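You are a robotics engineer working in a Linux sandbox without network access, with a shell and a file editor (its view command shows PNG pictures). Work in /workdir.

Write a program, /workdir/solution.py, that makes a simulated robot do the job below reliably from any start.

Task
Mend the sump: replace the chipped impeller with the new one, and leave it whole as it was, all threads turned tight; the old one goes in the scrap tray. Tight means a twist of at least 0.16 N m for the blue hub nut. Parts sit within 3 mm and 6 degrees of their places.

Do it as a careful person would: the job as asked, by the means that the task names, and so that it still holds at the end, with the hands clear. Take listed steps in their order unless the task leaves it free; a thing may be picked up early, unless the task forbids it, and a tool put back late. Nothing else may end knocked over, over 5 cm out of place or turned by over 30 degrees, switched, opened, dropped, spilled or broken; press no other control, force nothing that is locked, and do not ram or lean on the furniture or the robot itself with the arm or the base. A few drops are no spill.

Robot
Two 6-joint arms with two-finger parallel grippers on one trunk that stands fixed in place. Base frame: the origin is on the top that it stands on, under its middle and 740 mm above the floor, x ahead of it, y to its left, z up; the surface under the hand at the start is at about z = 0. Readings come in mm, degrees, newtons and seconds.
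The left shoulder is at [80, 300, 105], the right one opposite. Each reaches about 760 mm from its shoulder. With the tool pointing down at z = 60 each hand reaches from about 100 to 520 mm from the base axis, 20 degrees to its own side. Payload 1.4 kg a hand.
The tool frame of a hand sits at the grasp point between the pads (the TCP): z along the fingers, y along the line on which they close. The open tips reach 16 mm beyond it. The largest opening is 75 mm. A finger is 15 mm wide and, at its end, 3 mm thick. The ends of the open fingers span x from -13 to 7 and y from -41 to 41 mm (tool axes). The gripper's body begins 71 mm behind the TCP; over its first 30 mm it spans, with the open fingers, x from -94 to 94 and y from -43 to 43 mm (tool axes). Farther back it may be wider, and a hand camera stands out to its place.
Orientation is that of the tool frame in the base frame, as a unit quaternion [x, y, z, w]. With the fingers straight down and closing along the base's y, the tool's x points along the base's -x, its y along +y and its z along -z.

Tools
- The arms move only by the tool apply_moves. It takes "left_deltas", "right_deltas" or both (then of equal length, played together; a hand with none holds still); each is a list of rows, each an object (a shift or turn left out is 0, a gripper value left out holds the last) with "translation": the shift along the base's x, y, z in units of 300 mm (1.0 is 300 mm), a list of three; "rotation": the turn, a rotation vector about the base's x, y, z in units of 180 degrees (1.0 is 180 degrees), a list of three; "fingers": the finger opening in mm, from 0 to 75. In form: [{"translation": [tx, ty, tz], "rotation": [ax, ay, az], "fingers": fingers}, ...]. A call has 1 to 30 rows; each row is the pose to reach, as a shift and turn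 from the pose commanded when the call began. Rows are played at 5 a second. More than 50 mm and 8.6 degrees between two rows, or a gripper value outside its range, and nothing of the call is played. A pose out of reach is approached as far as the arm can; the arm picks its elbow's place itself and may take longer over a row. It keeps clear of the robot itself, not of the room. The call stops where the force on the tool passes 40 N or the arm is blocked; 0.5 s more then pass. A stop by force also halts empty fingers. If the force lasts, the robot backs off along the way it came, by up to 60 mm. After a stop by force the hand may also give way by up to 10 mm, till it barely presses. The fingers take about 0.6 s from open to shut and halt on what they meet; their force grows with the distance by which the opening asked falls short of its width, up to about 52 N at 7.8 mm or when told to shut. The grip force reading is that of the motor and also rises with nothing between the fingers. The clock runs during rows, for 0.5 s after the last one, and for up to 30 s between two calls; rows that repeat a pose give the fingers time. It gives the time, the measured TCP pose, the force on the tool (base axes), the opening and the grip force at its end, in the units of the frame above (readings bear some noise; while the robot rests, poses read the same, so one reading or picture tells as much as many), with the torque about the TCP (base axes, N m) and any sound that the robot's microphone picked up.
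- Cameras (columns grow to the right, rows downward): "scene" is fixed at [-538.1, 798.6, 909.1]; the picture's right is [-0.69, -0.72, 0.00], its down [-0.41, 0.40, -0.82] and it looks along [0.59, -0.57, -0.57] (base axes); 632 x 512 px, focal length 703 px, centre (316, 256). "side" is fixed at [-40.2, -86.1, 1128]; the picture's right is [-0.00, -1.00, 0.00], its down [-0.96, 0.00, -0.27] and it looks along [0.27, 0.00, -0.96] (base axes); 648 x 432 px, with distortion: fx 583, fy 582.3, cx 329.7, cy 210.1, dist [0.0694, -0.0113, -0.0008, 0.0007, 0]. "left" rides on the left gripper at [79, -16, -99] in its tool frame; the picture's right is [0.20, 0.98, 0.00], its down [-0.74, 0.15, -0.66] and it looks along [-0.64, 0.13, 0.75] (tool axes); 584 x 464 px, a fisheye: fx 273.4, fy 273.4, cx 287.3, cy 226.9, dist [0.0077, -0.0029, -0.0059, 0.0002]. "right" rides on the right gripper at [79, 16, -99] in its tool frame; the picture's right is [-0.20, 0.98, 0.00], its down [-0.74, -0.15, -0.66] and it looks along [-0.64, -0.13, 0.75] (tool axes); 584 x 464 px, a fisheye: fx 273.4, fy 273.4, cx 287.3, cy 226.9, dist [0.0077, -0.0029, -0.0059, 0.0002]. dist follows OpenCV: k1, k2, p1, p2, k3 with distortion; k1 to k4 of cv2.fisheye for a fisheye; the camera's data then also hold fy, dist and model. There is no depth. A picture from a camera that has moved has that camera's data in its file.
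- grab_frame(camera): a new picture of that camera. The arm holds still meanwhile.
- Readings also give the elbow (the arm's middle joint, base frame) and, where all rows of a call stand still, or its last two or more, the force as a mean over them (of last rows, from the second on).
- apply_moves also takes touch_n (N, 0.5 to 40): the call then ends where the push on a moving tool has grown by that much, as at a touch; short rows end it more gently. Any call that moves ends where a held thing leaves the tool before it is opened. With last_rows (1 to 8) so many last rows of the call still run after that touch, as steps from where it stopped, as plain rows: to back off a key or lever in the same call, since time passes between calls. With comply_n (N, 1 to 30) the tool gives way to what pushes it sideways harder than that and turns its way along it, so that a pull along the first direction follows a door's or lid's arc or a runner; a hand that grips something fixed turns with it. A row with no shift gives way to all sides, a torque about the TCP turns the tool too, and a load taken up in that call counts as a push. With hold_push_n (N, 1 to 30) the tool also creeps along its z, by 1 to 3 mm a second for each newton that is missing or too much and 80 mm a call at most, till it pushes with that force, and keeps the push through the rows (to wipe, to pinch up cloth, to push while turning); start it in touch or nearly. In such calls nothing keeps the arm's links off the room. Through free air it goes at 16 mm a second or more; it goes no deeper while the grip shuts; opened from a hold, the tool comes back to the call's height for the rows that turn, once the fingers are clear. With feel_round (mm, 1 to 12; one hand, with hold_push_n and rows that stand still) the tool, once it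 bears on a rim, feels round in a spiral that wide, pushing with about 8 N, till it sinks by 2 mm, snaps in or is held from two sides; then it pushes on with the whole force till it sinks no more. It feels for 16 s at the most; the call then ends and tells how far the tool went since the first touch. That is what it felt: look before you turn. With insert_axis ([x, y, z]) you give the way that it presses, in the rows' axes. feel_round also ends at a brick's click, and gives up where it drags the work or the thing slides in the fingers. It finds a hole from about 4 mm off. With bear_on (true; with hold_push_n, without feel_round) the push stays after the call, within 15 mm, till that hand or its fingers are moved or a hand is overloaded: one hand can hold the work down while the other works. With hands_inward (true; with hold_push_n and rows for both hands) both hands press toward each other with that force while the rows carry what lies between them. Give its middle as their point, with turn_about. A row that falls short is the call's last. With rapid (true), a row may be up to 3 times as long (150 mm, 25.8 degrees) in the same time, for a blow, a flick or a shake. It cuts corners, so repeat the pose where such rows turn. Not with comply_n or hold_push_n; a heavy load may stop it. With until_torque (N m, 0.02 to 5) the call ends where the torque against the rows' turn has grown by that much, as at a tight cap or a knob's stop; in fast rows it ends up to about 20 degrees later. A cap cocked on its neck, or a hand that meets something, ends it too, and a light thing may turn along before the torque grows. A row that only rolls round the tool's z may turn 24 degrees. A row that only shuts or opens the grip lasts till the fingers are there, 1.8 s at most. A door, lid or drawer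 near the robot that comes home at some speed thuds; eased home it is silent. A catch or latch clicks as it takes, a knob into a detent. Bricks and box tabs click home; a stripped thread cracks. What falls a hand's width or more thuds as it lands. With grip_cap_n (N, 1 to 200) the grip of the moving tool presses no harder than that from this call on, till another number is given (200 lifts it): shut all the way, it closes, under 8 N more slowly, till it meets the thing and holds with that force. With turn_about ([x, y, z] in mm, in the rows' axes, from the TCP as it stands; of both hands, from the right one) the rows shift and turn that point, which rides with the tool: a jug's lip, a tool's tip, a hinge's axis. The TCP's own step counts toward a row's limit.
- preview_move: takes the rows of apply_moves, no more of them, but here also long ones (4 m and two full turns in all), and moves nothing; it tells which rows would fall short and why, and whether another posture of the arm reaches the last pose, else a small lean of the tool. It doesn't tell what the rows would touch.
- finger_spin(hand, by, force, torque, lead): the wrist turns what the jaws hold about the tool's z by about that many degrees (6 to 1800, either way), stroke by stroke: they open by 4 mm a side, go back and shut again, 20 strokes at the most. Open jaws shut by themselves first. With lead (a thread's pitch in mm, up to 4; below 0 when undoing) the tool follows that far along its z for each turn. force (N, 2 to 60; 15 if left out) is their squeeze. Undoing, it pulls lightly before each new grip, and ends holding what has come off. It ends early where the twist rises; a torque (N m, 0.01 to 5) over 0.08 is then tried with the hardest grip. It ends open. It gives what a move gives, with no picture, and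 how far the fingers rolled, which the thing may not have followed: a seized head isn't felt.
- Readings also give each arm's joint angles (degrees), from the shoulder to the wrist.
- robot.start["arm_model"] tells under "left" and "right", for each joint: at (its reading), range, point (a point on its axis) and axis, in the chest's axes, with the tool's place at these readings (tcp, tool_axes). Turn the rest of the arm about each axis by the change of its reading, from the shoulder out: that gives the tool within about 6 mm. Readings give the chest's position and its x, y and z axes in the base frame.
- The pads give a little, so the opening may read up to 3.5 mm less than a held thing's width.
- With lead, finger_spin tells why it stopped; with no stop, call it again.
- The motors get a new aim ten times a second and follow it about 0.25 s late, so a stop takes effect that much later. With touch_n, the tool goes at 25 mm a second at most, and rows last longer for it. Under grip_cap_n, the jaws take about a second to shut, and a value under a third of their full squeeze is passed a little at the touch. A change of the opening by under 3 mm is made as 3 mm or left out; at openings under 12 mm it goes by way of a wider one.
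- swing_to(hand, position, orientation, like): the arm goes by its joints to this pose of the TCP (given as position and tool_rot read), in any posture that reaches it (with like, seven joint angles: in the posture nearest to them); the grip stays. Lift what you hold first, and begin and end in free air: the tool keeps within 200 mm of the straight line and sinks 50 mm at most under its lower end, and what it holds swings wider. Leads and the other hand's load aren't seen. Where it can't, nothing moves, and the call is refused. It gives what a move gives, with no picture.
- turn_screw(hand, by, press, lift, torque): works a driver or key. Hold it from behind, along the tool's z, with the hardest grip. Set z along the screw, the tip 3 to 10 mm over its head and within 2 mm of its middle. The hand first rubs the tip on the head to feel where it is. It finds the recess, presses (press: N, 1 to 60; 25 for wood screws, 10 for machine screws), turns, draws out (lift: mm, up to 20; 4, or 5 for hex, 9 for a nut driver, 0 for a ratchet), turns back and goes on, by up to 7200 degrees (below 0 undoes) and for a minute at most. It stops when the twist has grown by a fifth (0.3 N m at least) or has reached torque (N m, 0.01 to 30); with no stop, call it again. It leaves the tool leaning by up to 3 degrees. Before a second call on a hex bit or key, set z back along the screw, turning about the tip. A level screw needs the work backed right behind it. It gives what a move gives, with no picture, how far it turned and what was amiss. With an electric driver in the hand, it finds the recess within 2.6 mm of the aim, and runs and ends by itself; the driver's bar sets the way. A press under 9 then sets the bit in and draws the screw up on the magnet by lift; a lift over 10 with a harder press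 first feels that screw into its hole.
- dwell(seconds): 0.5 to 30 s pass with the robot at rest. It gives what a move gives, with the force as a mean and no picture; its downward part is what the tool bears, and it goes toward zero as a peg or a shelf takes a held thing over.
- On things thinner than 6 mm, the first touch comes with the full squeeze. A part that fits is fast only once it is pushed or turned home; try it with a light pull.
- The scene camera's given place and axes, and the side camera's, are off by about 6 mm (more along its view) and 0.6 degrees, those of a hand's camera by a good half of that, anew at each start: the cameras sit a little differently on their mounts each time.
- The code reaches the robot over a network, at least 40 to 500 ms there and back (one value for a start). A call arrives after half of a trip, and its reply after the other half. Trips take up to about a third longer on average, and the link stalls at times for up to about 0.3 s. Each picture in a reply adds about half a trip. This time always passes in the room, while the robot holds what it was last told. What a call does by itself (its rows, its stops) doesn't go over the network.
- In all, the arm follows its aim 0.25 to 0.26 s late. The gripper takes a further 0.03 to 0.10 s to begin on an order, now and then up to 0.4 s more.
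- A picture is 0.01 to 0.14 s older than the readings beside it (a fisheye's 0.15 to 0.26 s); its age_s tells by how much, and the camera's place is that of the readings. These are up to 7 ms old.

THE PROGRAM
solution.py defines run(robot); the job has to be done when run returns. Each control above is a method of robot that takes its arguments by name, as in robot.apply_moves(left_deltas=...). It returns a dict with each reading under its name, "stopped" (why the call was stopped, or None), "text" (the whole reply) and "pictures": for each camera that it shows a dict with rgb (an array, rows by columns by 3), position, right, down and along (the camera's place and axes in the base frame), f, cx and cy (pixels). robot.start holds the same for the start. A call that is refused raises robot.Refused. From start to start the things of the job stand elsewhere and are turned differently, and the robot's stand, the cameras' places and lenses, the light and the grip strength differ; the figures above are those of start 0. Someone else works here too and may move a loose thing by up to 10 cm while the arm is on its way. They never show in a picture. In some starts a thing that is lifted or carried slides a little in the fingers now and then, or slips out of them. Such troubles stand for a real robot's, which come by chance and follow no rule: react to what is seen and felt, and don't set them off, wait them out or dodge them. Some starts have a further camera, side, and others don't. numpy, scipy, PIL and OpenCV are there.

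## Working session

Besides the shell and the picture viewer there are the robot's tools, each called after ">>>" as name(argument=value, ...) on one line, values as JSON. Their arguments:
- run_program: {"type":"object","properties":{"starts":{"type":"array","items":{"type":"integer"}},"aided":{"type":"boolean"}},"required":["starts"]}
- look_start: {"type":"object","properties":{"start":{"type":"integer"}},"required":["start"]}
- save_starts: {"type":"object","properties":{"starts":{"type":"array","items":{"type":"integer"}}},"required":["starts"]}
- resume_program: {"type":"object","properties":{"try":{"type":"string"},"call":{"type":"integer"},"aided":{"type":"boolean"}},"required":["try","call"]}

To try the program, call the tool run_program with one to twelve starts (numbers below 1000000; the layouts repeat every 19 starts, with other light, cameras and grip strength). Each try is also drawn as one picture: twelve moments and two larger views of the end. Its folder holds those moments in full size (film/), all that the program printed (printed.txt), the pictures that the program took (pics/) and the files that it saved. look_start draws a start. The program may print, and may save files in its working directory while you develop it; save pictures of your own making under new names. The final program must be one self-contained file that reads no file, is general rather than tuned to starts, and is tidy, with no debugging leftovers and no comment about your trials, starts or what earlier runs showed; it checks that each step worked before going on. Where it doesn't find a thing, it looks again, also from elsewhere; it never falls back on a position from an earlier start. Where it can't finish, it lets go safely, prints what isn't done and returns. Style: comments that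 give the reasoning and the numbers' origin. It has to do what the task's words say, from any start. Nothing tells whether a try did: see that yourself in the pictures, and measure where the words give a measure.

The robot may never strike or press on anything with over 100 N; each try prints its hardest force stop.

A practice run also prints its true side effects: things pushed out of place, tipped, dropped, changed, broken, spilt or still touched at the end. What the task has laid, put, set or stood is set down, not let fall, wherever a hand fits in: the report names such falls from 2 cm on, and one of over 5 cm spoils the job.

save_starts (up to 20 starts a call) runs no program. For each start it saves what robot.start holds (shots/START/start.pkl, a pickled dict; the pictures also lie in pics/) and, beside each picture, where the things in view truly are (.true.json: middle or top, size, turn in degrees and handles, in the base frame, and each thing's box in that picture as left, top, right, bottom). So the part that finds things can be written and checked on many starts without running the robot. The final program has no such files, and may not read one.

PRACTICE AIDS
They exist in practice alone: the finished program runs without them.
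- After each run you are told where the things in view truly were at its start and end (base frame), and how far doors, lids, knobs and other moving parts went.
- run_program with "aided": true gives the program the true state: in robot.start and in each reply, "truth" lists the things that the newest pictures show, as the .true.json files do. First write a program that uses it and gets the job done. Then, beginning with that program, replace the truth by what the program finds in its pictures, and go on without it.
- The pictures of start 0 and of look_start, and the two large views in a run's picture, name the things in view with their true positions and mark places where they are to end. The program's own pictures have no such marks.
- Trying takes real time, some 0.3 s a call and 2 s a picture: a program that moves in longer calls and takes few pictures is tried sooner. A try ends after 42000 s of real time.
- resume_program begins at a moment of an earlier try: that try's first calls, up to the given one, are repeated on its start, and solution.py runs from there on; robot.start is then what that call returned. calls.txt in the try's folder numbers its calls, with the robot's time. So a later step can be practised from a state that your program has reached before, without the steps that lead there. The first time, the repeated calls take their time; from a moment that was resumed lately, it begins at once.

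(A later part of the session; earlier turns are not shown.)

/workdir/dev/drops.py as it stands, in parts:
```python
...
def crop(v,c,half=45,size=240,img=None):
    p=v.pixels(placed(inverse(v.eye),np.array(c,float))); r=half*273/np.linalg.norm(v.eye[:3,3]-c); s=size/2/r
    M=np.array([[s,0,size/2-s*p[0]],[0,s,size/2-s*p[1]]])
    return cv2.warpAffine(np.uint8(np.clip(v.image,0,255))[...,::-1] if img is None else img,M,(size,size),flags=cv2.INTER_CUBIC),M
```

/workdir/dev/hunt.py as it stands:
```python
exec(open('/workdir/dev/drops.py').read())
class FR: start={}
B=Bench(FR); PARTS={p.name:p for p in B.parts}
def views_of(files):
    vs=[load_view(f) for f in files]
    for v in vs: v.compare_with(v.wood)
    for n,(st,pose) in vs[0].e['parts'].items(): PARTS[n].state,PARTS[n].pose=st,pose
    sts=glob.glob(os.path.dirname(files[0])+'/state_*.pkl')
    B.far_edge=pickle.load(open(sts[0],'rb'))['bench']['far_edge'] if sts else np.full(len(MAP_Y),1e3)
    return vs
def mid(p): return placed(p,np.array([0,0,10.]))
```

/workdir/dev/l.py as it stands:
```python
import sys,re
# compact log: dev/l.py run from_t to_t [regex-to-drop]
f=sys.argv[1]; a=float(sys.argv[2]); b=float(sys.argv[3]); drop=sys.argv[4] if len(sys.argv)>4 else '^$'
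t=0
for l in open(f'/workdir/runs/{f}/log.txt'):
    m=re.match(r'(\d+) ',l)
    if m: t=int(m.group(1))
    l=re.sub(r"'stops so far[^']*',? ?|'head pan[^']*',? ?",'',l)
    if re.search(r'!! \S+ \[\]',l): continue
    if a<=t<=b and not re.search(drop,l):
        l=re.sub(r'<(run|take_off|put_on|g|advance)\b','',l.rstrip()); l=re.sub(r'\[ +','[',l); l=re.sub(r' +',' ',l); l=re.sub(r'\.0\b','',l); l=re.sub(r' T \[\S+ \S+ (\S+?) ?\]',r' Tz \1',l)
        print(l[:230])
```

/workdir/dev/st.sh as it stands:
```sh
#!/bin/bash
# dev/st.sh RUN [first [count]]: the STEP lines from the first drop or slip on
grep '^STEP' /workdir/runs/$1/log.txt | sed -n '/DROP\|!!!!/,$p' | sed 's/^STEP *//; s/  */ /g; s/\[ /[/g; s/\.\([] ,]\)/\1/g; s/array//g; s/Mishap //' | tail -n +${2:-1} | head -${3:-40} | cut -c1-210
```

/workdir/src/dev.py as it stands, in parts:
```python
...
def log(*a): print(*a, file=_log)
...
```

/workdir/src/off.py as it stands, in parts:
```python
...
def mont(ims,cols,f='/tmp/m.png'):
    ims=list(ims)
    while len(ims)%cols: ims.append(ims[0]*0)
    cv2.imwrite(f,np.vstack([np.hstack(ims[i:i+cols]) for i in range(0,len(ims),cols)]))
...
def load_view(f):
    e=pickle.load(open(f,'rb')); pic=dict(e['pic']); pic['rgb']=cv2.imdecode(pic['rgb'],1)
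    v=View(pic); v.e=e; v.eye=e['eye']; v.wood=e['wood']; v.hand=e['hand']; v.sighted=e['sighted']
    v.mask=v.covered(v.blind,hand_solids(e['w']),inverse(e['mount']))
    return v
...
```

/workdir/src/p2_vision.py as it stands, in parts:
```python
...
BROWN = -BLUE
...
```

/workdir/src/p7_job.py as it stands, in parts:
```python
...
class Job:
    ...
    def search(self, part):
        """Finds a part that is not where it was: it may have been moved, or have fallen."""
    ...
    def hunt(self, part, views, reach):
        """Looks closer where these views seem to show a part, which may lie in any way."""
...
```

View /tmp/m.png

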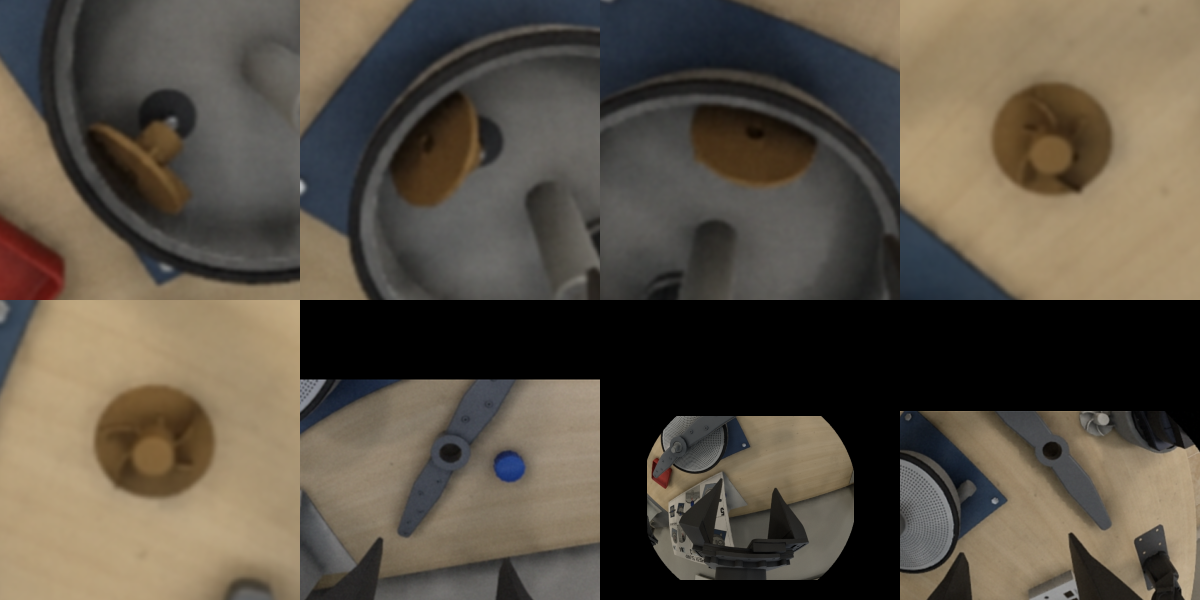

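```bash
cd /workdir; python3 dev/l.py 039_start6 862 886 'fits|refused' | cut -c1-200 | head -24; echo ======; python3 dev/l.py 039_start4 528 545 'fits|refused' | cut -c1-220 | tail -12; echo ...; python3 dev/l.py 039_start4 625 637 'fits|refused' | cut -c1-220 | tail -9; echo ======; python3 dev/l.py 039_start6 604 650 'fits|refused|settle' | cut -c1-200 | head -30
```

```text
862 r set_fingers<take<pick_up [-0.6 -45.8 72.6] yaw 15 tilt 0.1 F [0.1 0.1 0.6] Tz -0.02 w 15.1
863 r press<pull_off<pick_up [-0.8 -45.6 73.2] yaw 15 tilt 0.2 F [2.3 2.4 -3.9] Tz -0.03 w 15.1 part [-0.3 -45.4 47.7] sl 0.1 ([283, 14, 58], -90, 0)
864 r press<pull_off<pick_up [-0.8 -46.1 73.7] yaw 15 tilt 0.1 F [-4.8 -7.9 -10.8] Tz 0.02 w 15.1 part [-0.3 -45.9 48.1] sl 0 ([283, 14, 58], -90, 0)
866 r press<pull_off<pick_up [-0.2 -45.9 74.8] yaw 15 tilt 0.2 F [2.6 2.7 -9.3] Tz -0.02 w 15.1 part [0.4 -45.6 49.2] sl 0.2 ([283, 14, 58], -90, 0)
 !! 866.7 ['heard: pop']
867 r press<pull_off<pick_up [-1.2 -36.9 107.4] yaw 15 tilt 5.3 F [2.5 2.9 0.4] Tz 0. w 15.1 part [-0.1 -34.5 81.9] sl 5.3 ([282, 24, 93], -90, 5)
868 r relax<pull_off<pick_up [-1.7 -36.1 107. ] yaw 15 tilt 5.2 F [-3.7 -5. -2.2] Tz 0.05 w 15.1 part [-0.5 -33.8 81.6] sl 5.2 ([282, 24, 93], -90, 5)
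868 r slide<lift<pick_up [-1.9 -36. 107.8] yaw 15 tilt 5.1 F [-0.8 -2.1 0. ] Tz 0.02 w 15.1 part [-0.8 -33.7 82.3] sl 5.2 ([282, 24, 93], -90, 5)
 LOOK 65 r True shape:0.88/37 d[-0.3 0.1 0.5 0.3 0.5 0. ] shape:0.88/175 d[-2.7 0.8 1. 0.2 0.1 0. ] S [272.3 62.4 1.1] inhand [1.8 0. 24. ]
STEP 870 !!!! Refused row 1 steps farther than a row can; nothing moved
STEP 870 c369 scrap chipped impeller
876 r travel<make_way<plan [2.1 -418.4 183.8] yaw -15 tilt 0.2 F [2. -0.1 1.1] Tz -0.01 w 15.1
878 l set_fingers<plan<reach_for [-6.5 293.2 181.4] yaw 15 tilt 3.9 F [-0.2 -0.5 -0.4] Tz -0.02 w 29.2
 !! 878.9 ['heard: thud']
879 r set_fingers<plan<reach_for [1.5 -419.2 183.8] yaw -15 tilt 0.2 F [1.3 0.2 0.5] Tz -0.03 w 29.2
 PLAN chipped impeller right from [0. -46. 47.] to [-50. -286. 4.] yaws 15 31 tilt 0 cpu 0.2 5
885 r travel<reach_for<fetch [-1. -48.1 139.7] yaw 15 tilt 1.8 F [-2.2 -3.6 -1.3] Tz 0.02 w 29.2
 LOOK 66 r True shape:0.96/214 d[-0.5 -0.7 -0.3 0. 0.2 -0. ] S [271.2 62.2 0.5]
 FIND chipped impeller False [0. -46. 47.] yaw -0 shape:0.00/0 d[0. 0. 0. 0. 0. 0.] shape:0.00/0 d[0. 0. 0. 0. 0. 0.]
STEP 886 !!!! Mishap the chipped impeller is not where it was
STEP 886 c374 search chipped impeller
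======
534 l set_fingers<take<retrieve [-139.8 53.7 19. ] yaw -88 tilt 31 F [0.1 1.5 0.7] Tz 0. w 41.4
STEP 534 c196 empty left
535 l slide<lift<empty [-140.3 57.8 41.6] yaw -88 tilt 29.8 F [-0.3 1.1 -2.1] Tz 0.04 w 41.4 part [-140.8 53.2 41.5] sl 178.2 ([193, -37, 34], -88, 176)
536 l settle<lift<empty [-138.8 55.4 48.3] yaw -88 tilt 30.3 F [-2. 2.3 -2.6] Tz -0.02 w 41.4 part [-139.4 50.8 48.2] sl 178.5 ([194, -39, 40], -88, 176)
538 l settle<lift<empty [-139.4 53.8 51.5] yaw -88 tilt 30.9 F [-1. 3.6 -2.6] Tz 0.01 w 41.4 part [-140. 49.2 51.5] sl 178.7 ([195, -41, 44], -88, 177)
 LOOK 26 l True shape:0.73/114 d[-0.1 0.2 1.3 -0.1 0.1 0.2] S [333. -94. 1.] inhand [-4. -0.7 2.4]
STEP drop_off [-141. 120. 27.] sl 120
 !! 543.1 ['stopped in row 6 (left hand): the held thing left the tool']
545 l set_fingers<let_go<check_hold [-142.3 90.4 82.8] yaw -89 tilt 40.5 F [-0.5 0.3 -0.2] Tz -0.01 w 55
545 l travel<set_down<park [-142.3 90.4 82.8] yaw -89 tilt 40.5 F [-0.5 0.3 -0.2] Tz -0.01 w 55
STEP 545 !!!! Mishap the spray arm slipped out of the left hand
STEP 545 c202 search spray arm
...
629 r slide<lift<empty [-140.2 64.6 66.4] yaw 91 tilt 8.9 F [2.7 2.5 -1.6] Tz 0.01 w 19.7 part [-132.6 65.7 44.8] sl 90.8 ([191, -21, 41], -89, 81)
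630 r settle<lift<empty [-140.5 66.5 71.7] yaw 91 tilt 8.7 F [0.1 -1.1 -1.2] Tz 0.01 w 19.7 part [-132.8 67.8 50.1] sl 91.1 ([192, -19, 47], -89, 82)
 LOOK 34 r True shape:0.97/117 d[-2.5 -0.1 1.3 0.2 -0. -0.1] S [325.9 -89.7 5.2] inhand [-0.3 -10.8 20.2]
STEP drop_off [-88. 214. 19.] sl 30
 !! 635.8 ['stopped in row 4 (right hand): the held thing left the tool']
637 r set_fingers<let_go<check_hold [-134. 83.5 89.1] yaw 76 tilt 15.8 F [0.2 1.1 1. ] Tz -0.02 w 33
637 r travel<set_down<park [-134. 83.5 89.1] yaw 76 tilt 15.8 F [0.2 1.1 1. ] Tz -0.02 w 33
STEP 637 !!!! Mishap the spray arm slipped out of the right hand
STEP 637 c230 search spray arm
======
607 l set_fingers<take<retrieve [-159.3 -216.1 29.4] yaw -92 tilt 43.6 F [-0.9 1.7 -0.6] Tz 0.01 w 32.8
STEP 607 c238 empty left
608 l slide<lift<empty [-159.8 -217.1 42.7] yaw -92 tilt 43.3 F [0.1 2.3 -1.5] Tz -0.04 w 32.8 part [-160. -225.7 44.7] sl 174.9 ([128, -161, 23], 32, 180)
 LOOK 36 l False shape:0.00/0 d[0. 0. 0. 0. 0. 0.] S [280.3 60.7 0.6] inhand [-7.6 0.2 4.5]
STEP drop_off [-189. -198. 18.] sl 85
619 l travel<set_down<park [-182.6 -194.5 71.4] yaw 17 tilt 46.3 F [1.6 -3.1 -0.3] Tz -0.04 w 32.8 part [-180.7 -193.8 62.8] sl 85.5 ([95, -136, 55], 109, 93)
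 LOOK 37 l False shape:0.86/24 d[-2.9 -1.3 3.3 0.1 0.3 0.2] S [280.4 60.9 0.8] inhand [-7.6 0.2 4.5]
622 l slide<set_down<park [-181.2 -194.3 44.1] yaw 17 tilt 46.2 F [1.5 -3.2 1.1] Tz 0.03 w 32.8 part [-179.3 -193.7 35.5] sl 85.6 ([97, -135, 28], 110, 93)
625 l slide<lower<set_down [-183.2 -197.2 38.2] yaw 17 tilt 47.3 F [4.7 -4.3 8.1] Tz -0.04 w 32.8 part [-181.5 -196.6 29.6] sl 84.5 ([97, -137, 23], 110, 92)
STEP 625 !!!! Mishap something is in the way of the hub nut
STEP 625 c248 empty left
626 l slide<lift<empty [-183.3 -196.1 47.1] yaw 18 tilt 47.6 F [0.8 0.8 -1.6] Tz 0.01 w 32.8 part [-181.6 -195.5 38.5] sl 84.2 ([96, -137, 30], 110, 92)
 LOOK 38 l False shape:0.76/19 d[-3.5 0.5 1.7 0.4 0. -0.1] S [280.4 60.9 0.8] inhand [-7.6 0.2 4.5]
STEP drop_off [28. 245. 18.] sl 85
639 l travel<set_down<park [32.5 254.3 74.6] yaw 77 tilt 46.5 F [1.8 1.5 -0.9] Tz 0.04 w 32.8 part [32.9 256.2 66. ] sl 85.3 ([316, 304, 67], 169, 92)
 LOOK 39 l True shape:0.86/68 d[-4.8 -0. -2.1 0.5 0.9 -0.1] S [277.9 63.6 6.1] inhand [-7.6 0.2 4.5]
642 l slide<set_down<park [31. 253.2 44.6] yaw 77 tilt 46.7 F [3.1 2.1 -0.5] Tz -0.04 w 32.8 part [31.4 255.1 36. ] sl 85.1 ([311, 303, 36], 169, 92)
644 l slide<lower<set_down [29.6 253.4 32. ] yaw 77 tilt 46.9 F [1.2 1.7 7.3] Tz -0.3 w 32.8 part [29.9 255.3 23.4] sl 84.9 ([309, 303, 24], 169, 92)
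645 l relax<set_down<park [30. 253.6 33.1] yaw 77 tilt 46.7 F [1. -0.2 0.8] Tz -0.08 w 32.8 part [30.4 255.5 24.5] sl 85.1 ([309, 303, 24], 169, 92)
647 l set_fingers<let_go<set_down [30.5 252.9 33.4] yaw 77 tilt 46.8 F [1.7 0.5 0.9] Tz -0.04 w 46.8
648 l slide<set_down<park [34.9 277.1 54.7] yaw 77 tilt 46.7 F [-4.4 -3.7 0.6] Tz 0.13 w 46.8
650 l slide<set_down<park [34.8 275.7 115.8] yaw 76 tilt 42.7 F [4.1 1.7 0.6] Tz 0.03 w 46.8
STEP 650 !!!! Mishap the hub nut had to be set down aslant
STEP 650 c261 search hub nut
```

```bash
cd /workdir
python3 dev/l.py 039_start3 676 703 'refused' | cut -c1-190 | tail -9; dev/st.sh 039_start2 79 22 | grep -v 'guesses\| search \|ROUND'; grep -h 'heard' runs/039_start5/log.txt | tail -3; cat > /tmp/a.py <<'E'
exec(open('/workdir/dev/hunt.py').read())
import re
L=open('runs/039_start2/log.txt').read().split('\n')
ims=[]; n=0
for i,l in enumerate(L):
    m=re.match(r'\s+LOOK (\d+)',l)
    if m: n=int(m[1])
    m=re.search(r'(update|ROUND new).*array\(\[(.*?)\]\), \S+, (\d+)',l)
    if m and n>35:
        c=np.array(m[2].split(','),float); v=load_view(f'runs/039_start2/look_{n:03d}.pkl'); im=crop(v,c,36,200)[0]; cv2.putText(im,f'{n} {m[3]}',(3,14),0,.5,(0,0,255)); ims.append(im)
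mont(ims[:21],7)
E
python3 /tmp/a.py
```

```text
695 l settle<reach_for<fetch [181.9 328.6 19.7] yaw 15 tilt 6 F [-6.9 -0.9 -1.9] Tz -0.03 w 51.1
696 l settle<reach_for<fetch [180.3 330. 19.8] yaw 15 tilt 5.7 F [-1.8 -0.4 -0.4] Tz 0.01 w 51.1
697 l settle<reach_for<fetch [182.1 328.7 23.3] yaw 15 tilt 6 F [-12.1 -1.8 -2.9] Tz -0.04 w 51.1
698 l settle<reach_for<fetch [183.2 330.6 24.6] yaw 15 tilt 6.3 F [4.2 0. 1. ] Tz 0.04 w 51.1
699 l settle<reach_for<fetch [182.8 329.6 21.5] yaw 15 tilt 6.2 F [5. 0.4 1.2] Tz -0.04 w 51.1
701 l set_fingers<take<pick_up [182.6 329.8 21.6] yaw 15 tilt 6.1 F [1. 0.6 0.2] Tz -0.04 w 0
702 l set_fingers<take<pick_up [182. 328.7 19.9] yaw 15 tilt 5.9 F [-1.9 -0.8 -1.1] Tz 0.02 w 51.5
STEP 702 !!!! Mishap the fingers missed the filter screen
STEP 702 c345 put_on filter screen
drop_off [199 84 24] sl 95
1064 !!!! the new impeller had to be set down aslant
confirm (np.True_, '[214 110 25] sl 14')
1119 c477 retrieve new impeller
pinch left w 14.8 phi 18
update (np.True_, '[217 108 20] sl 9', [(([212, 110, 11]), 124.0, 180)])
1154 !!!! the fingers missed the new impeller
1154 c492 retrieve new impeller
pinch left w 14.8 phi 12
update (np.True_, '[218 106 22] sl 11', [(([214, 107, 11]), 123.0, 180)])
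1181 !!!! the fingers missed the new impeller
1181 c504 retrieve new impeller
pinch left w 14.8 phi 12
update (np.True_, '[215 106 12] sl 179', [(([214, 107, 11]), 123.0, 180)])
pinch left w 46.5 phi 138
update (np.True_, '[216 108 23] sl 11', [(([214, 107, 11]), 123.0, 180)])
pinch left w 14.8 phi 12
update (np.True_, '[218 108 20] sl 9', [(([214, 107, 11]), 123.0, 180)])
   !! 392.6 ['heard: thud']
```

View /tmp/m.png

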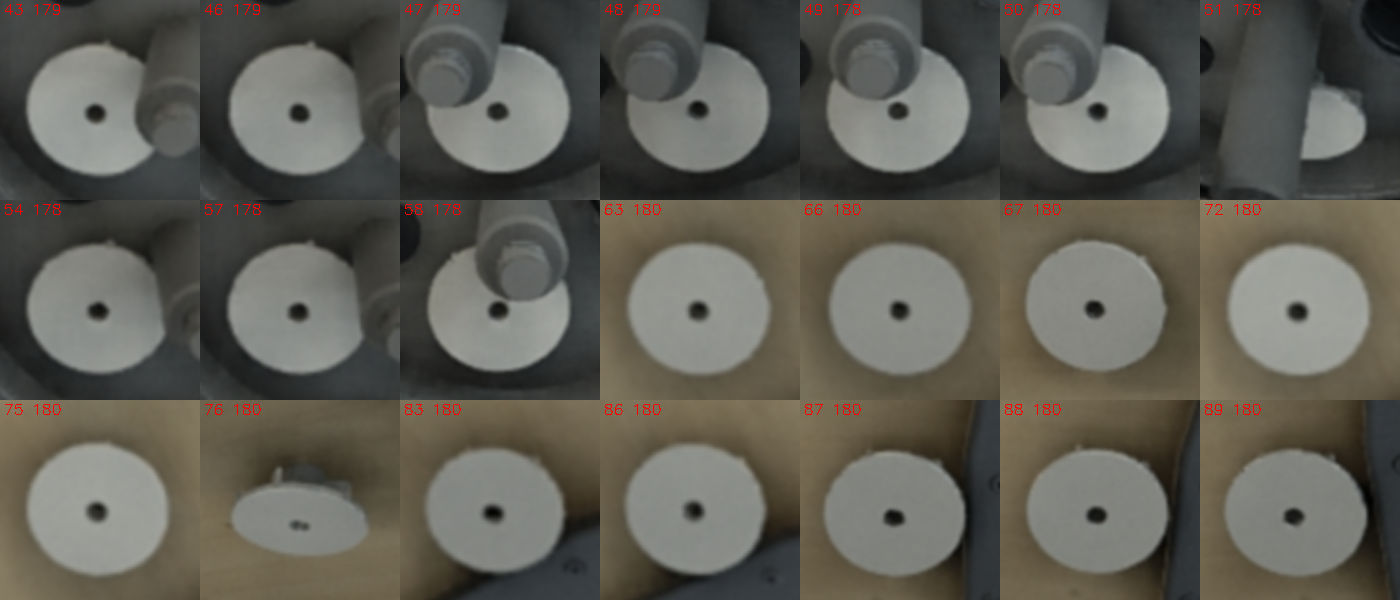

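```bash
cd /workdir; ls; ls src dev dev/bak; wc -l src/*.py
```

```text
__pycache__
dev
pics
runs
shots
solution.py
src
start0
dev:
ba.py
ba1.py
ba2.py
ba3.py
ba4.py
bak
bias.py
cam.py
charts.py
dl.py
drops.py
e1.py
e10.py
e11.py
e12.py
e13.py
e14.py
e15.py
e16.py
e17.py
e18.py
e19.py
e2.py
e3.py
e4.py
e5.py
e6.py
e7.py
e8.py
e9.py
ed.py
edge.py
end.py
hunt.py
imp.py
insp.py
kin.py
l.py
lg.sh
mk.sh
mont.py
mounts.pkl
ov.py
plans.sh
proto.py
st.sh
troubles.py
views.pkl
x_lib.py
x_st0.py

dev/bak:
src_025.tgz
src_029.tgz
src_030.tgz
src_032.tgz
src_033.tgz
src_034.tgz
src_036.tgz
src_037.tgz

src:
d_cover.py
d_drop.py
d_plan.py
d_prev.py
d_rec.py
d_stat.py
dev.py
mk.sh
off.py
p1_geometry.py
p2_vision.py
p3_shapes.py
p4_bench.py
p4x_fallen.py
p5_hand.py
p6_plan.py
p7_job.py
    28 src/d_cover.py
    30 src/d_drop.py
     9 src/d_plan.py
    22 src/d_prev.py
    51 src/d_rec.py
    37 src/d_stat.py
   134 src/dev.py
    43 src/off.py
   159 src/p1_geometry.py
   212 src/p2_vision.py
   190 src/p3_shapes.py
   248 src/p4_bench.py
   156 src/p4x_fallen.py
   376 src/p5_hand.py
   211 src/p6_plan.py
   503 src/p7_job.py
  2409 total
```

```bash
cd /workdir/src; cat p1_geometry.py p2_vision.py
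```

```text
"""Mend the sump: swap the chipped impeller for the new one and close the sump again.

The nut, the spray arm and the filter screen come off in turn and are set down on bare table, the
impellers are swapped, and the three parts go back.

The arms' readings are some millimetres and degrees off, while the parts fit within a millimetre.
The sump, though, is bolted down square to the robot and its shape is known, so it serves as the
calibration target: every picture that shows it tells where that hand truly is. Hence all places
are given in the sump's frame: the base's axes, with the origin on the table under the sump's post.
Lengths are in mm, angles in degrees, forces in N, and poses are 4 x 4 matrices.
"""
import contextlib
import functools
import heapq
import itertools
from collections import namedtuple

import cv2
import numpy as np
from scipy.ndimage import minimum_filter1d
from scipy.spatial import ConvexHull
from scipy.spatial.transform import Rotation


class GiveUp(Exception):
    """The job cannot be finished; the text says why."""


class Mishap(Exception):
    """A step went wrong in a way that another try may mend."""


# ---------------------------------------------------------------------------------------------
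# Geometry
# ---------------------------------------------------------------------------------------------

def spin(x=0.0, y=0.0, z=0.0):
    """The rotation matrix of a rotation vector."""
    return cv2.Rodrigues(np.radians([x, y, z]))[0]


def frame(place=(0, 0, 0), axes=np.eye(3)):
    pose = np.eye(4)
    pose[:3, :3], pose[:3, 3] = axes, place
    return pose


def inverse(pose):
    return frame(-pose[:3, 3] @ pose[:3, :3], pose[:3, :3].T)


def placed(pose, points):
    return points @ pose[:3, :3].T + pose[:3, 3]


def raised(pose, height):
    return frame((0, 0, height)) @ pose


def step(old, new):
    """The shift and the rotation vector, as six numbers, that lead from one pose to another."""
    turn = Rotation.from_matrix(new[:3, :3] @ old[:3, :3].T).as_rotvec()
    return np.r_[new[:3, 3] - old[:3, 3], np.degrees(turn)]


def stepped(pose, by, pivot=None):
    """The pose after such a step; it turns about the pivot, else about its own origin."""
    pivot = pose[:3, 3] if pivot is None else pivot
    turn = spin(*by[3:])
    return frame(pivot + by[:3] - turn @ pivot, turn) @ pose


def wrapped(angle):
    return (angle + 180) % 360 - 180


def yaw_of(pose):
    """The turn about the vertical, read off the y axis, which a hand's tilt leaves level."""
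    return np.degrees(np.arctan2(-pose[0, 1], pose[1, 1]))


def slant_of(pose):
    """How far a part's axis is from upright."""
    return np.degrees(np.arccos(np.clip(pose[2, 2], -1, 1)))


def upright(place, yaw=0.0):
    return frame(place, spin(z=yaw))


def turned(pose, angle):
    """The pose after a turn about its own z axis."""
    return pose @ upright((0, 0, 0), angle)


def pointing(place, yaw, tilt=0.0):
    """A tool pose with the fingers down, tilted about their closing line away from the camera."""
    return frame(place, spin(z=yaw) @ spin(y=180 - tilt))


def heading(angles):
    """Level unit vectors."""
    angles = np.radians(angles)
    return np.stack([np.cos(angles), np.sin(angles), 0 * angles], -1)


def bearing_of(vector):
    return np.degrees(np.arctan2(vector[1], vector[0]))


def lattice(*ranges):
    return np.stack(np.meshgrid(*ranges, indexing='ij'), -1).reshape(-1, len(ranges))


class Chain:
    """The kinematics of one arm in the base frame, from the model that the robot gives."""

    MOVING = [0, 1, 3, 4, 5, 6]  # the third of the seven joints is a dummy

    def __init__(self, start, name):
        model = start['arm_model'][name]
        chest = frame(start['chest position'], np.array(start['chest axes']).T)
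        self.home = np.array(model['at'])[self.MOVING]
        self.limits = np.array(model['range'])[self.MOVING]
        self.points = placed(chest, np.array(model['point'])[self.MOVING])
        self.axes = np.array(model['axis'])[self.MOVING] @ chest[:3, :3].T
        self.axes /= np.linalg.norm(self.axes, axis=1, keepdims=True)
        u, _, v = np.linalg.svd(np.array(model['tool_axes']).T)
        self.tool = chest @ frame(model['tcp'], u @ v)

    def forward(self, joints):
        """The tool's pose, and its step for each degree of each joint."""
        turn, shift, axes, points = np.eye(3), np.zeros(3), [], []
        for axis, point, angle in zip(self.axes, self.points, joints - self.home):
            axes.append(turn @ axis)
            points.append(turn @ point + shift)
            turn = turn @ spin(*(axis * angle))
            shift = points[-1] - turn @ point
        pose = frame(shift, turn) @ self.tool
        sweep = np.radians(np.cross(axes, pose[:3, 3] - np.array(points)))
        return pose, np.hstack([sweep, axes]).T

    def backward(self, pose):
        """The joint angles for a pose with the elbow up, or None if there are none."""
        bearing = bearing_of(pose[:3, 3] - self.points[0])
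        joints = self.home.copy()
        joints[0] = bearing * self.axes[0, 2]
        joints[5] = wrapped(yaw_of(pose) - bearing) * np.sign(self.axes[5, 2])
        scale = np.repeat([1, 4], 3)  # a degree counts as much as 4 mm
        for _ in range(25):
            here, slope = self.forward(joints)
            error, slope = step(here, pose) * scale, slope * scale[:, None]
            if np.abs(error).max() < 0.02:
                return joints
            change = np.linalg.solve(slope.T @ slope + 0.01 * np.eye(6), slope.T @ error)
            joints = joints + change * min(1, 25 / np.abs(change).max())
        return None


# ---------------------------------------------------------------------------------------------
# Seeing: known shapes are laid over the edges in a hand camera's picture
# ---------------------------------------------------------------------------------------------
# A shape is a function that takes the eye's place in the thing's own frame and gives its layers,
# from the top down. A layer is (edges, solids). Each row of edges holds a point, its tangent, its
# outward direction and the mix of red, green and blue that rises outward across it. Solids are
# convex clouds of points, which hide the layers under them.

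DARK = np.array([1, 1, 1]) / 3  # the tones of things, by what sets them off from their ground
BRIGHT = -DARK
BLUE = np.array([1, 0, -1])
BROWN = -BLUE
WHITE = np.array([0, 0, -1])  # white and light grey differ most from wood in their blue
SLATE = np.array([1, 0, 0])  # dark grey differs most from wood in its red
RED = np.array([0, 1, 0])  # and red in its green
NO_EDGES = np.zeros((0, 12))


def line(start, end, outward, tone, count):
    start, end = np.array(start, float), np.array(end, float)
    points = start + (end - start) * (np.arange(count)[:, None] + 0.5) / count
    rest = np.r_[(end - start) / np.linalg.norm(end - start), outward, tone]
    return np.hstack([points, np.tile(rest, (count, 1))])


def arc(radius, z, tone, count, centre=(0, 0), first=0, last=360):
    angles = first + (last - first) * (np.arange(count) + 0.5) / count
    return np.hstack([heading(angles) * radius + [*centre, z], heading(angles + 90),
                      heading(angles), np.tile(tone, (count, 1))])


def drum(radius, low, high, tone, count, eye, centre=(0, 0)):
    """The outline of an upright cylinder: the far half of its top, the near half of its foot."""
    near = bearing_of(eye[:2] - centre)
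    half = np.degrees(np.arccos(radius / max(np.hypot(*(eye[:2] - centre)), radius)))
    edges = [arc(radius, high, tone, count // 2, centre, near + half, near + 360 - half),
             arc(radius, low, tone, count // 2, centre, near - half, near + half)]
    for side in heading(np.array([near - half, near + half])):
        edges.append(line(side * radius + [*centre, low], side * radius + [*centre, high],
                          side, tone, 1 + int(count * (high - low) / (9 * radius))))
    return np.vstack(edges)


def tube(radius, z, thickness, side, count, eye):
    """The outer (side 1) or inner (side -1) outline of a dark, level O-ring."""
    edges = arc(radius, z, DARK, count)
    outward = np.cross(edges[:, 3:6], eye - edges[:, :3])
    edges[:, 6:9] = side * outward / np.linalg.norm(outward, axis=1, keepdims=True)
    edges[:, :3] += thickness / 2 * edges[:, 6:9]
    return edges


def rings(*sizes, centre=(0, 0)):
    """A round solid from (radius, height) pairs."""
    return np.vstack([heading(np.arange(0, 360, 15)) * r + [*centre, z] for r, z in sizes])


def sample(image, pixels):
    pixels = np.float32(pixels)
    return cv2.remap(image, pixels[..., 0], pixels[..., 1], cv2.INTER_LINEAR,
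                     borderMode=cv2.BORDER_REPLICATE)


class View:
    """A picture from a hand's fisheye camera. Points are given in the camera's own frame."""

    def __init__(self, picture):
        self.image = cv2.GaussianBlur(np.float32(picture['rgb']), (0, 0), 0.7)
        self.focal = np.array([picture['f'], picture.get('fy', picture['f'])])
        self.middle = np.array([picture['cx'], picture['cy']])
        self.bend = np.r_[picture['dist'][3::-1], 1]
        # The lens's image circle ends a little beyond the picture's sides; outside it is black.
        rows, columns = np.indices(self.image.shape[:2])
        off_middle = np.hypot(columns - self.middle[0], rows - self.middle[1])
        self.blind = np.uint8(off_middle > 0.49 * columns.shape[1])
        self.blind[:4] = self.blind[-4:] = 1

    def compare_with(self, wood):
        """Gives each pixel's warmth, tint and light, as logarithms, against the table's wood.

        The cameras' colour casts differ, so colours mean something only beside the wood's. Its
        own warmth drifts by 0.1 with the light's sheen, so that is taken from the wood nearby.
        """
        red, green, blue = np.moveaxis(np.log((self.image + 4) / np.float32(wood)), -1, 0)
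        warmth, tint, light = (cv2.GaussianBlur(shade, (0, 0), 1) for shade in (
            red - blue, green - (red + blue) / 2, (red + green + blue) / 3))
        plain = (self.mask == 0) & (np.abs(tint) < 0.08) & (light > -0.7)
        drift = 0
        for _ in range(3):
            wooden = np.float32(plain & (warmth - drift > -0.07) & (warmth - drift < 0.2))
            total, share = (cv2.blur(cv2.blur(layer, (99, 99)), (99, 99))
                            for layer in (wooden * warmth, wooden))
            drift = total / (share + 0.01)
        self.shades = np.dstack([warmth - drift, tint, light])

    def pixels(self, points):
        off_axis = np.hypot(points[..., 0], points[..., 1]) + 1e-9
        angle = np.arctan2(off_axis, points[..., 2])
        reach = angle * np.polyval(self.bend, np.minimum(angle ** 2, 2)) / off_axis
        return points[..., :2] * reach[..., None] * self.focal + self.middle

    def covered(self, mask, solids, pose):
        """The mask with these solids drawn in, and a seam of 3 pixels for blur and error."""
        mask = mask.copy()
        for solid in solids:
            hull = cv2.convexHull(np.int32(np.round(self.pixels(placed(pose, solid)))))
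            cv2.fillConvexPoly(mask, hull, 1)
            cv2.polylines(mask, [hull], True, 1, 6)
        return mask

    def outline(self, shape, pose, mask):
        """The edges of a shape that are in sight: their points, pixels, normals and tones."""
        shown = []
        for edges, solids in shape(inverse(pose)[:3, 3]):
            if len(edges):
                pixels = self.pixels(placed(pose, edges[:, :3]))
                shown.append(edges[sample(mask, pixels[None])[0] == 0])
            mask = self.covered(mask, solids, pose)
        edges = np.vstack(shown)
        points = placed(pose, edges[:, :3])
        pixels = self.pixels(points)
        along, outward = (self.pixels(points + 0.2 * edges[:, k:k + 3] @ pose[:3, :3].T) - pixels
                          for k in (3, 6))
        normals = along[:, ::-1] * [1, -1]
        normals *= (np.sign((normals * outward).sum(1)) / (np.hypot(*along.T) + 1e-9))[:, None]
        return points, pixels, normals, edges[:, 9:]

    def edge_offsets(self, pixels, normals, tones, window):
        """How far along its normal each edge truly lies, and its contrast over one pixel."""
        offsets = np.arange(-window - 1, window + 1.1, 0.5)
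        track = pixels[:, None] + offsets[:, None] * normals[:, None]
        aside = normals[:, None, ::-1] * [1, -1]
        colours = sum(sample(self.image, track + k * aside) for k in (-1, 0, 1)) / 3
        profile = (colours * tones[:, None]).sum(2)
        rise = profile[:, 2:] - profile[:, :-2]
        before, peak, after = rise[:, :-2], rise[:, 1:-1], rise[:, 2:]
        contrast = peak / (colours[:, 2:-2].mean(2) + 8) * ((peak > before) & (peak >= after))
        # Among clear edges the nearest one wins, not the strongest.
        merit = np.minimum(contrast, 0.2) * np.exp(-0.5 * (offsets[2:-2] / window) ** 2)
        best = np.arange(len(merit)), merit.argmax(1)
        curve = np.minimum((before - 2 * peak + after)[best], -1e-6)
        return offsets[2:-2][best[1]] + 0.25 * (before - after)[best] / curve, contrast[best]


class Match:
    """Finds a thing's pose in a view. The eye (camera pose) and the thing share any one frame."""

    def __init__(self, view, eye, shape, pose, mask):
        self.view, self.eye, self.shape, self.pose, self.mask = view, eye, shape, pose, mask
        self.share, self.count, self.weight = 0.0, 0, np.zeros((6, 6))

    @property
    def good(self):
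        return self.share > 0.65 and self.count >= 20

    def outline(self):
        points, *rest = self.view.outline(self.shape, inverse(self.eye) @ self.pose, self.mask)
        return placed(self.eye, points), *rest

    def merits(self, steps, pivot, span):
        """How well the edges, span pixels wide, show after each of these steps."""
        points, _, normals, tones = self.outline()
        if len(points) < 8:
            return -1e-3 * np.abs(steps).sum(1)  # with nothing in sight, it had best stay put
        thinned = slice(None, None, 1 + len(points) // 150)
        points, normals, tones = points[thinned], normals[thinned], tones[thinned]
        turning = np.cross(np.radians(steps[:, None, 3:]), points - pivot)
        pixels = self.view.pixels(placed(inverse(self.eye), points + steps[:, None, :3] + turning))
        inner, outer = (sample(self.view.image, pixels + k * span * normals) for k in (-1, 1))
        contrast = ((outer - inner) * tones).sum(2) / ((outer + inner).mean(2) / 2 + 8)
        return (np.clip(contrast, -0.3, 0.5) * (sample(self.mask, pixels) == 0)).sum(1)

    def seek(self, steps, pivot, span):
        """Takes the best of the steps; what a step leaves out of its six numbers is 0."""
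        steps = np.pad(steps, ((0, 0), (0, 6 - steps.shape[1])))
        self.pose = stepped(self.pose, steps[self.merits(steps, pivot, span).argmax()], pivot)
        return self

    def fit(self, spread, pivot, windows=(5, 3, 2, 2)):
        """Pulls the outline onto the edges, within ever narrower windows of pixels.

        spread tells how far each of a step's six numbers may be off beforehand. Afterwards count
        edge points, that share of those in sight, lie within a pixel of an edge, and weight is
        the inverse covariance that the picture alone gives for a step about the pivot.
        """
        first, total, prior = self.pose, np.zeros(6), np.diag(1.0 / np.square(spread))
        for window in windows:
            points, pixels, normals, tones = self.outline()
            if len(points) < 8:
                self.share, self.count = 0.0, 0
                break
            offsets, contrast = self.view.edge_offsets(pixels, normals, tones, window)
            clear = contrast > 0.035
            nudged = self.view.pixels(placed(inverse(self.eye), points + 0.1 * np.eye(3)[:, None]))
            slope = ((nudged - pixels) * normals).sum(2).T / 0.1
            slope = np.hstack([slope, np.radians(np.cross(points - pivot - total[:3], slope))])
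            change = np.zeros(6)
            for tolerance in np.array([0.6, 0.35, 0.25, 0.25]) * window:
                # An edge is good to a quarter of a pixel, but neighbours err alike: all the
                # points together count as no more than 40.
                trust = clear / (1 + ((offsets - slope @ change) / tolerance) ** 2) ** 2
                trust *= min(1, 40 / max(clear.sum(), 1)) / 0.25 ** 2
                self.weight = slope.T @ (slope * trust[:, None])
                change = np.linalg.solve(self.weight + prior,
                                         slope.T @ (trust * offsets) - prior @ total)
            total += change
            self.pose = stepped(first, total, pivot)
            agrees = clear & (np.abs(offsets - slope @ change) < 1)
            self.share, self.count = agrees.mean(), agrees.sum()
        return self
```

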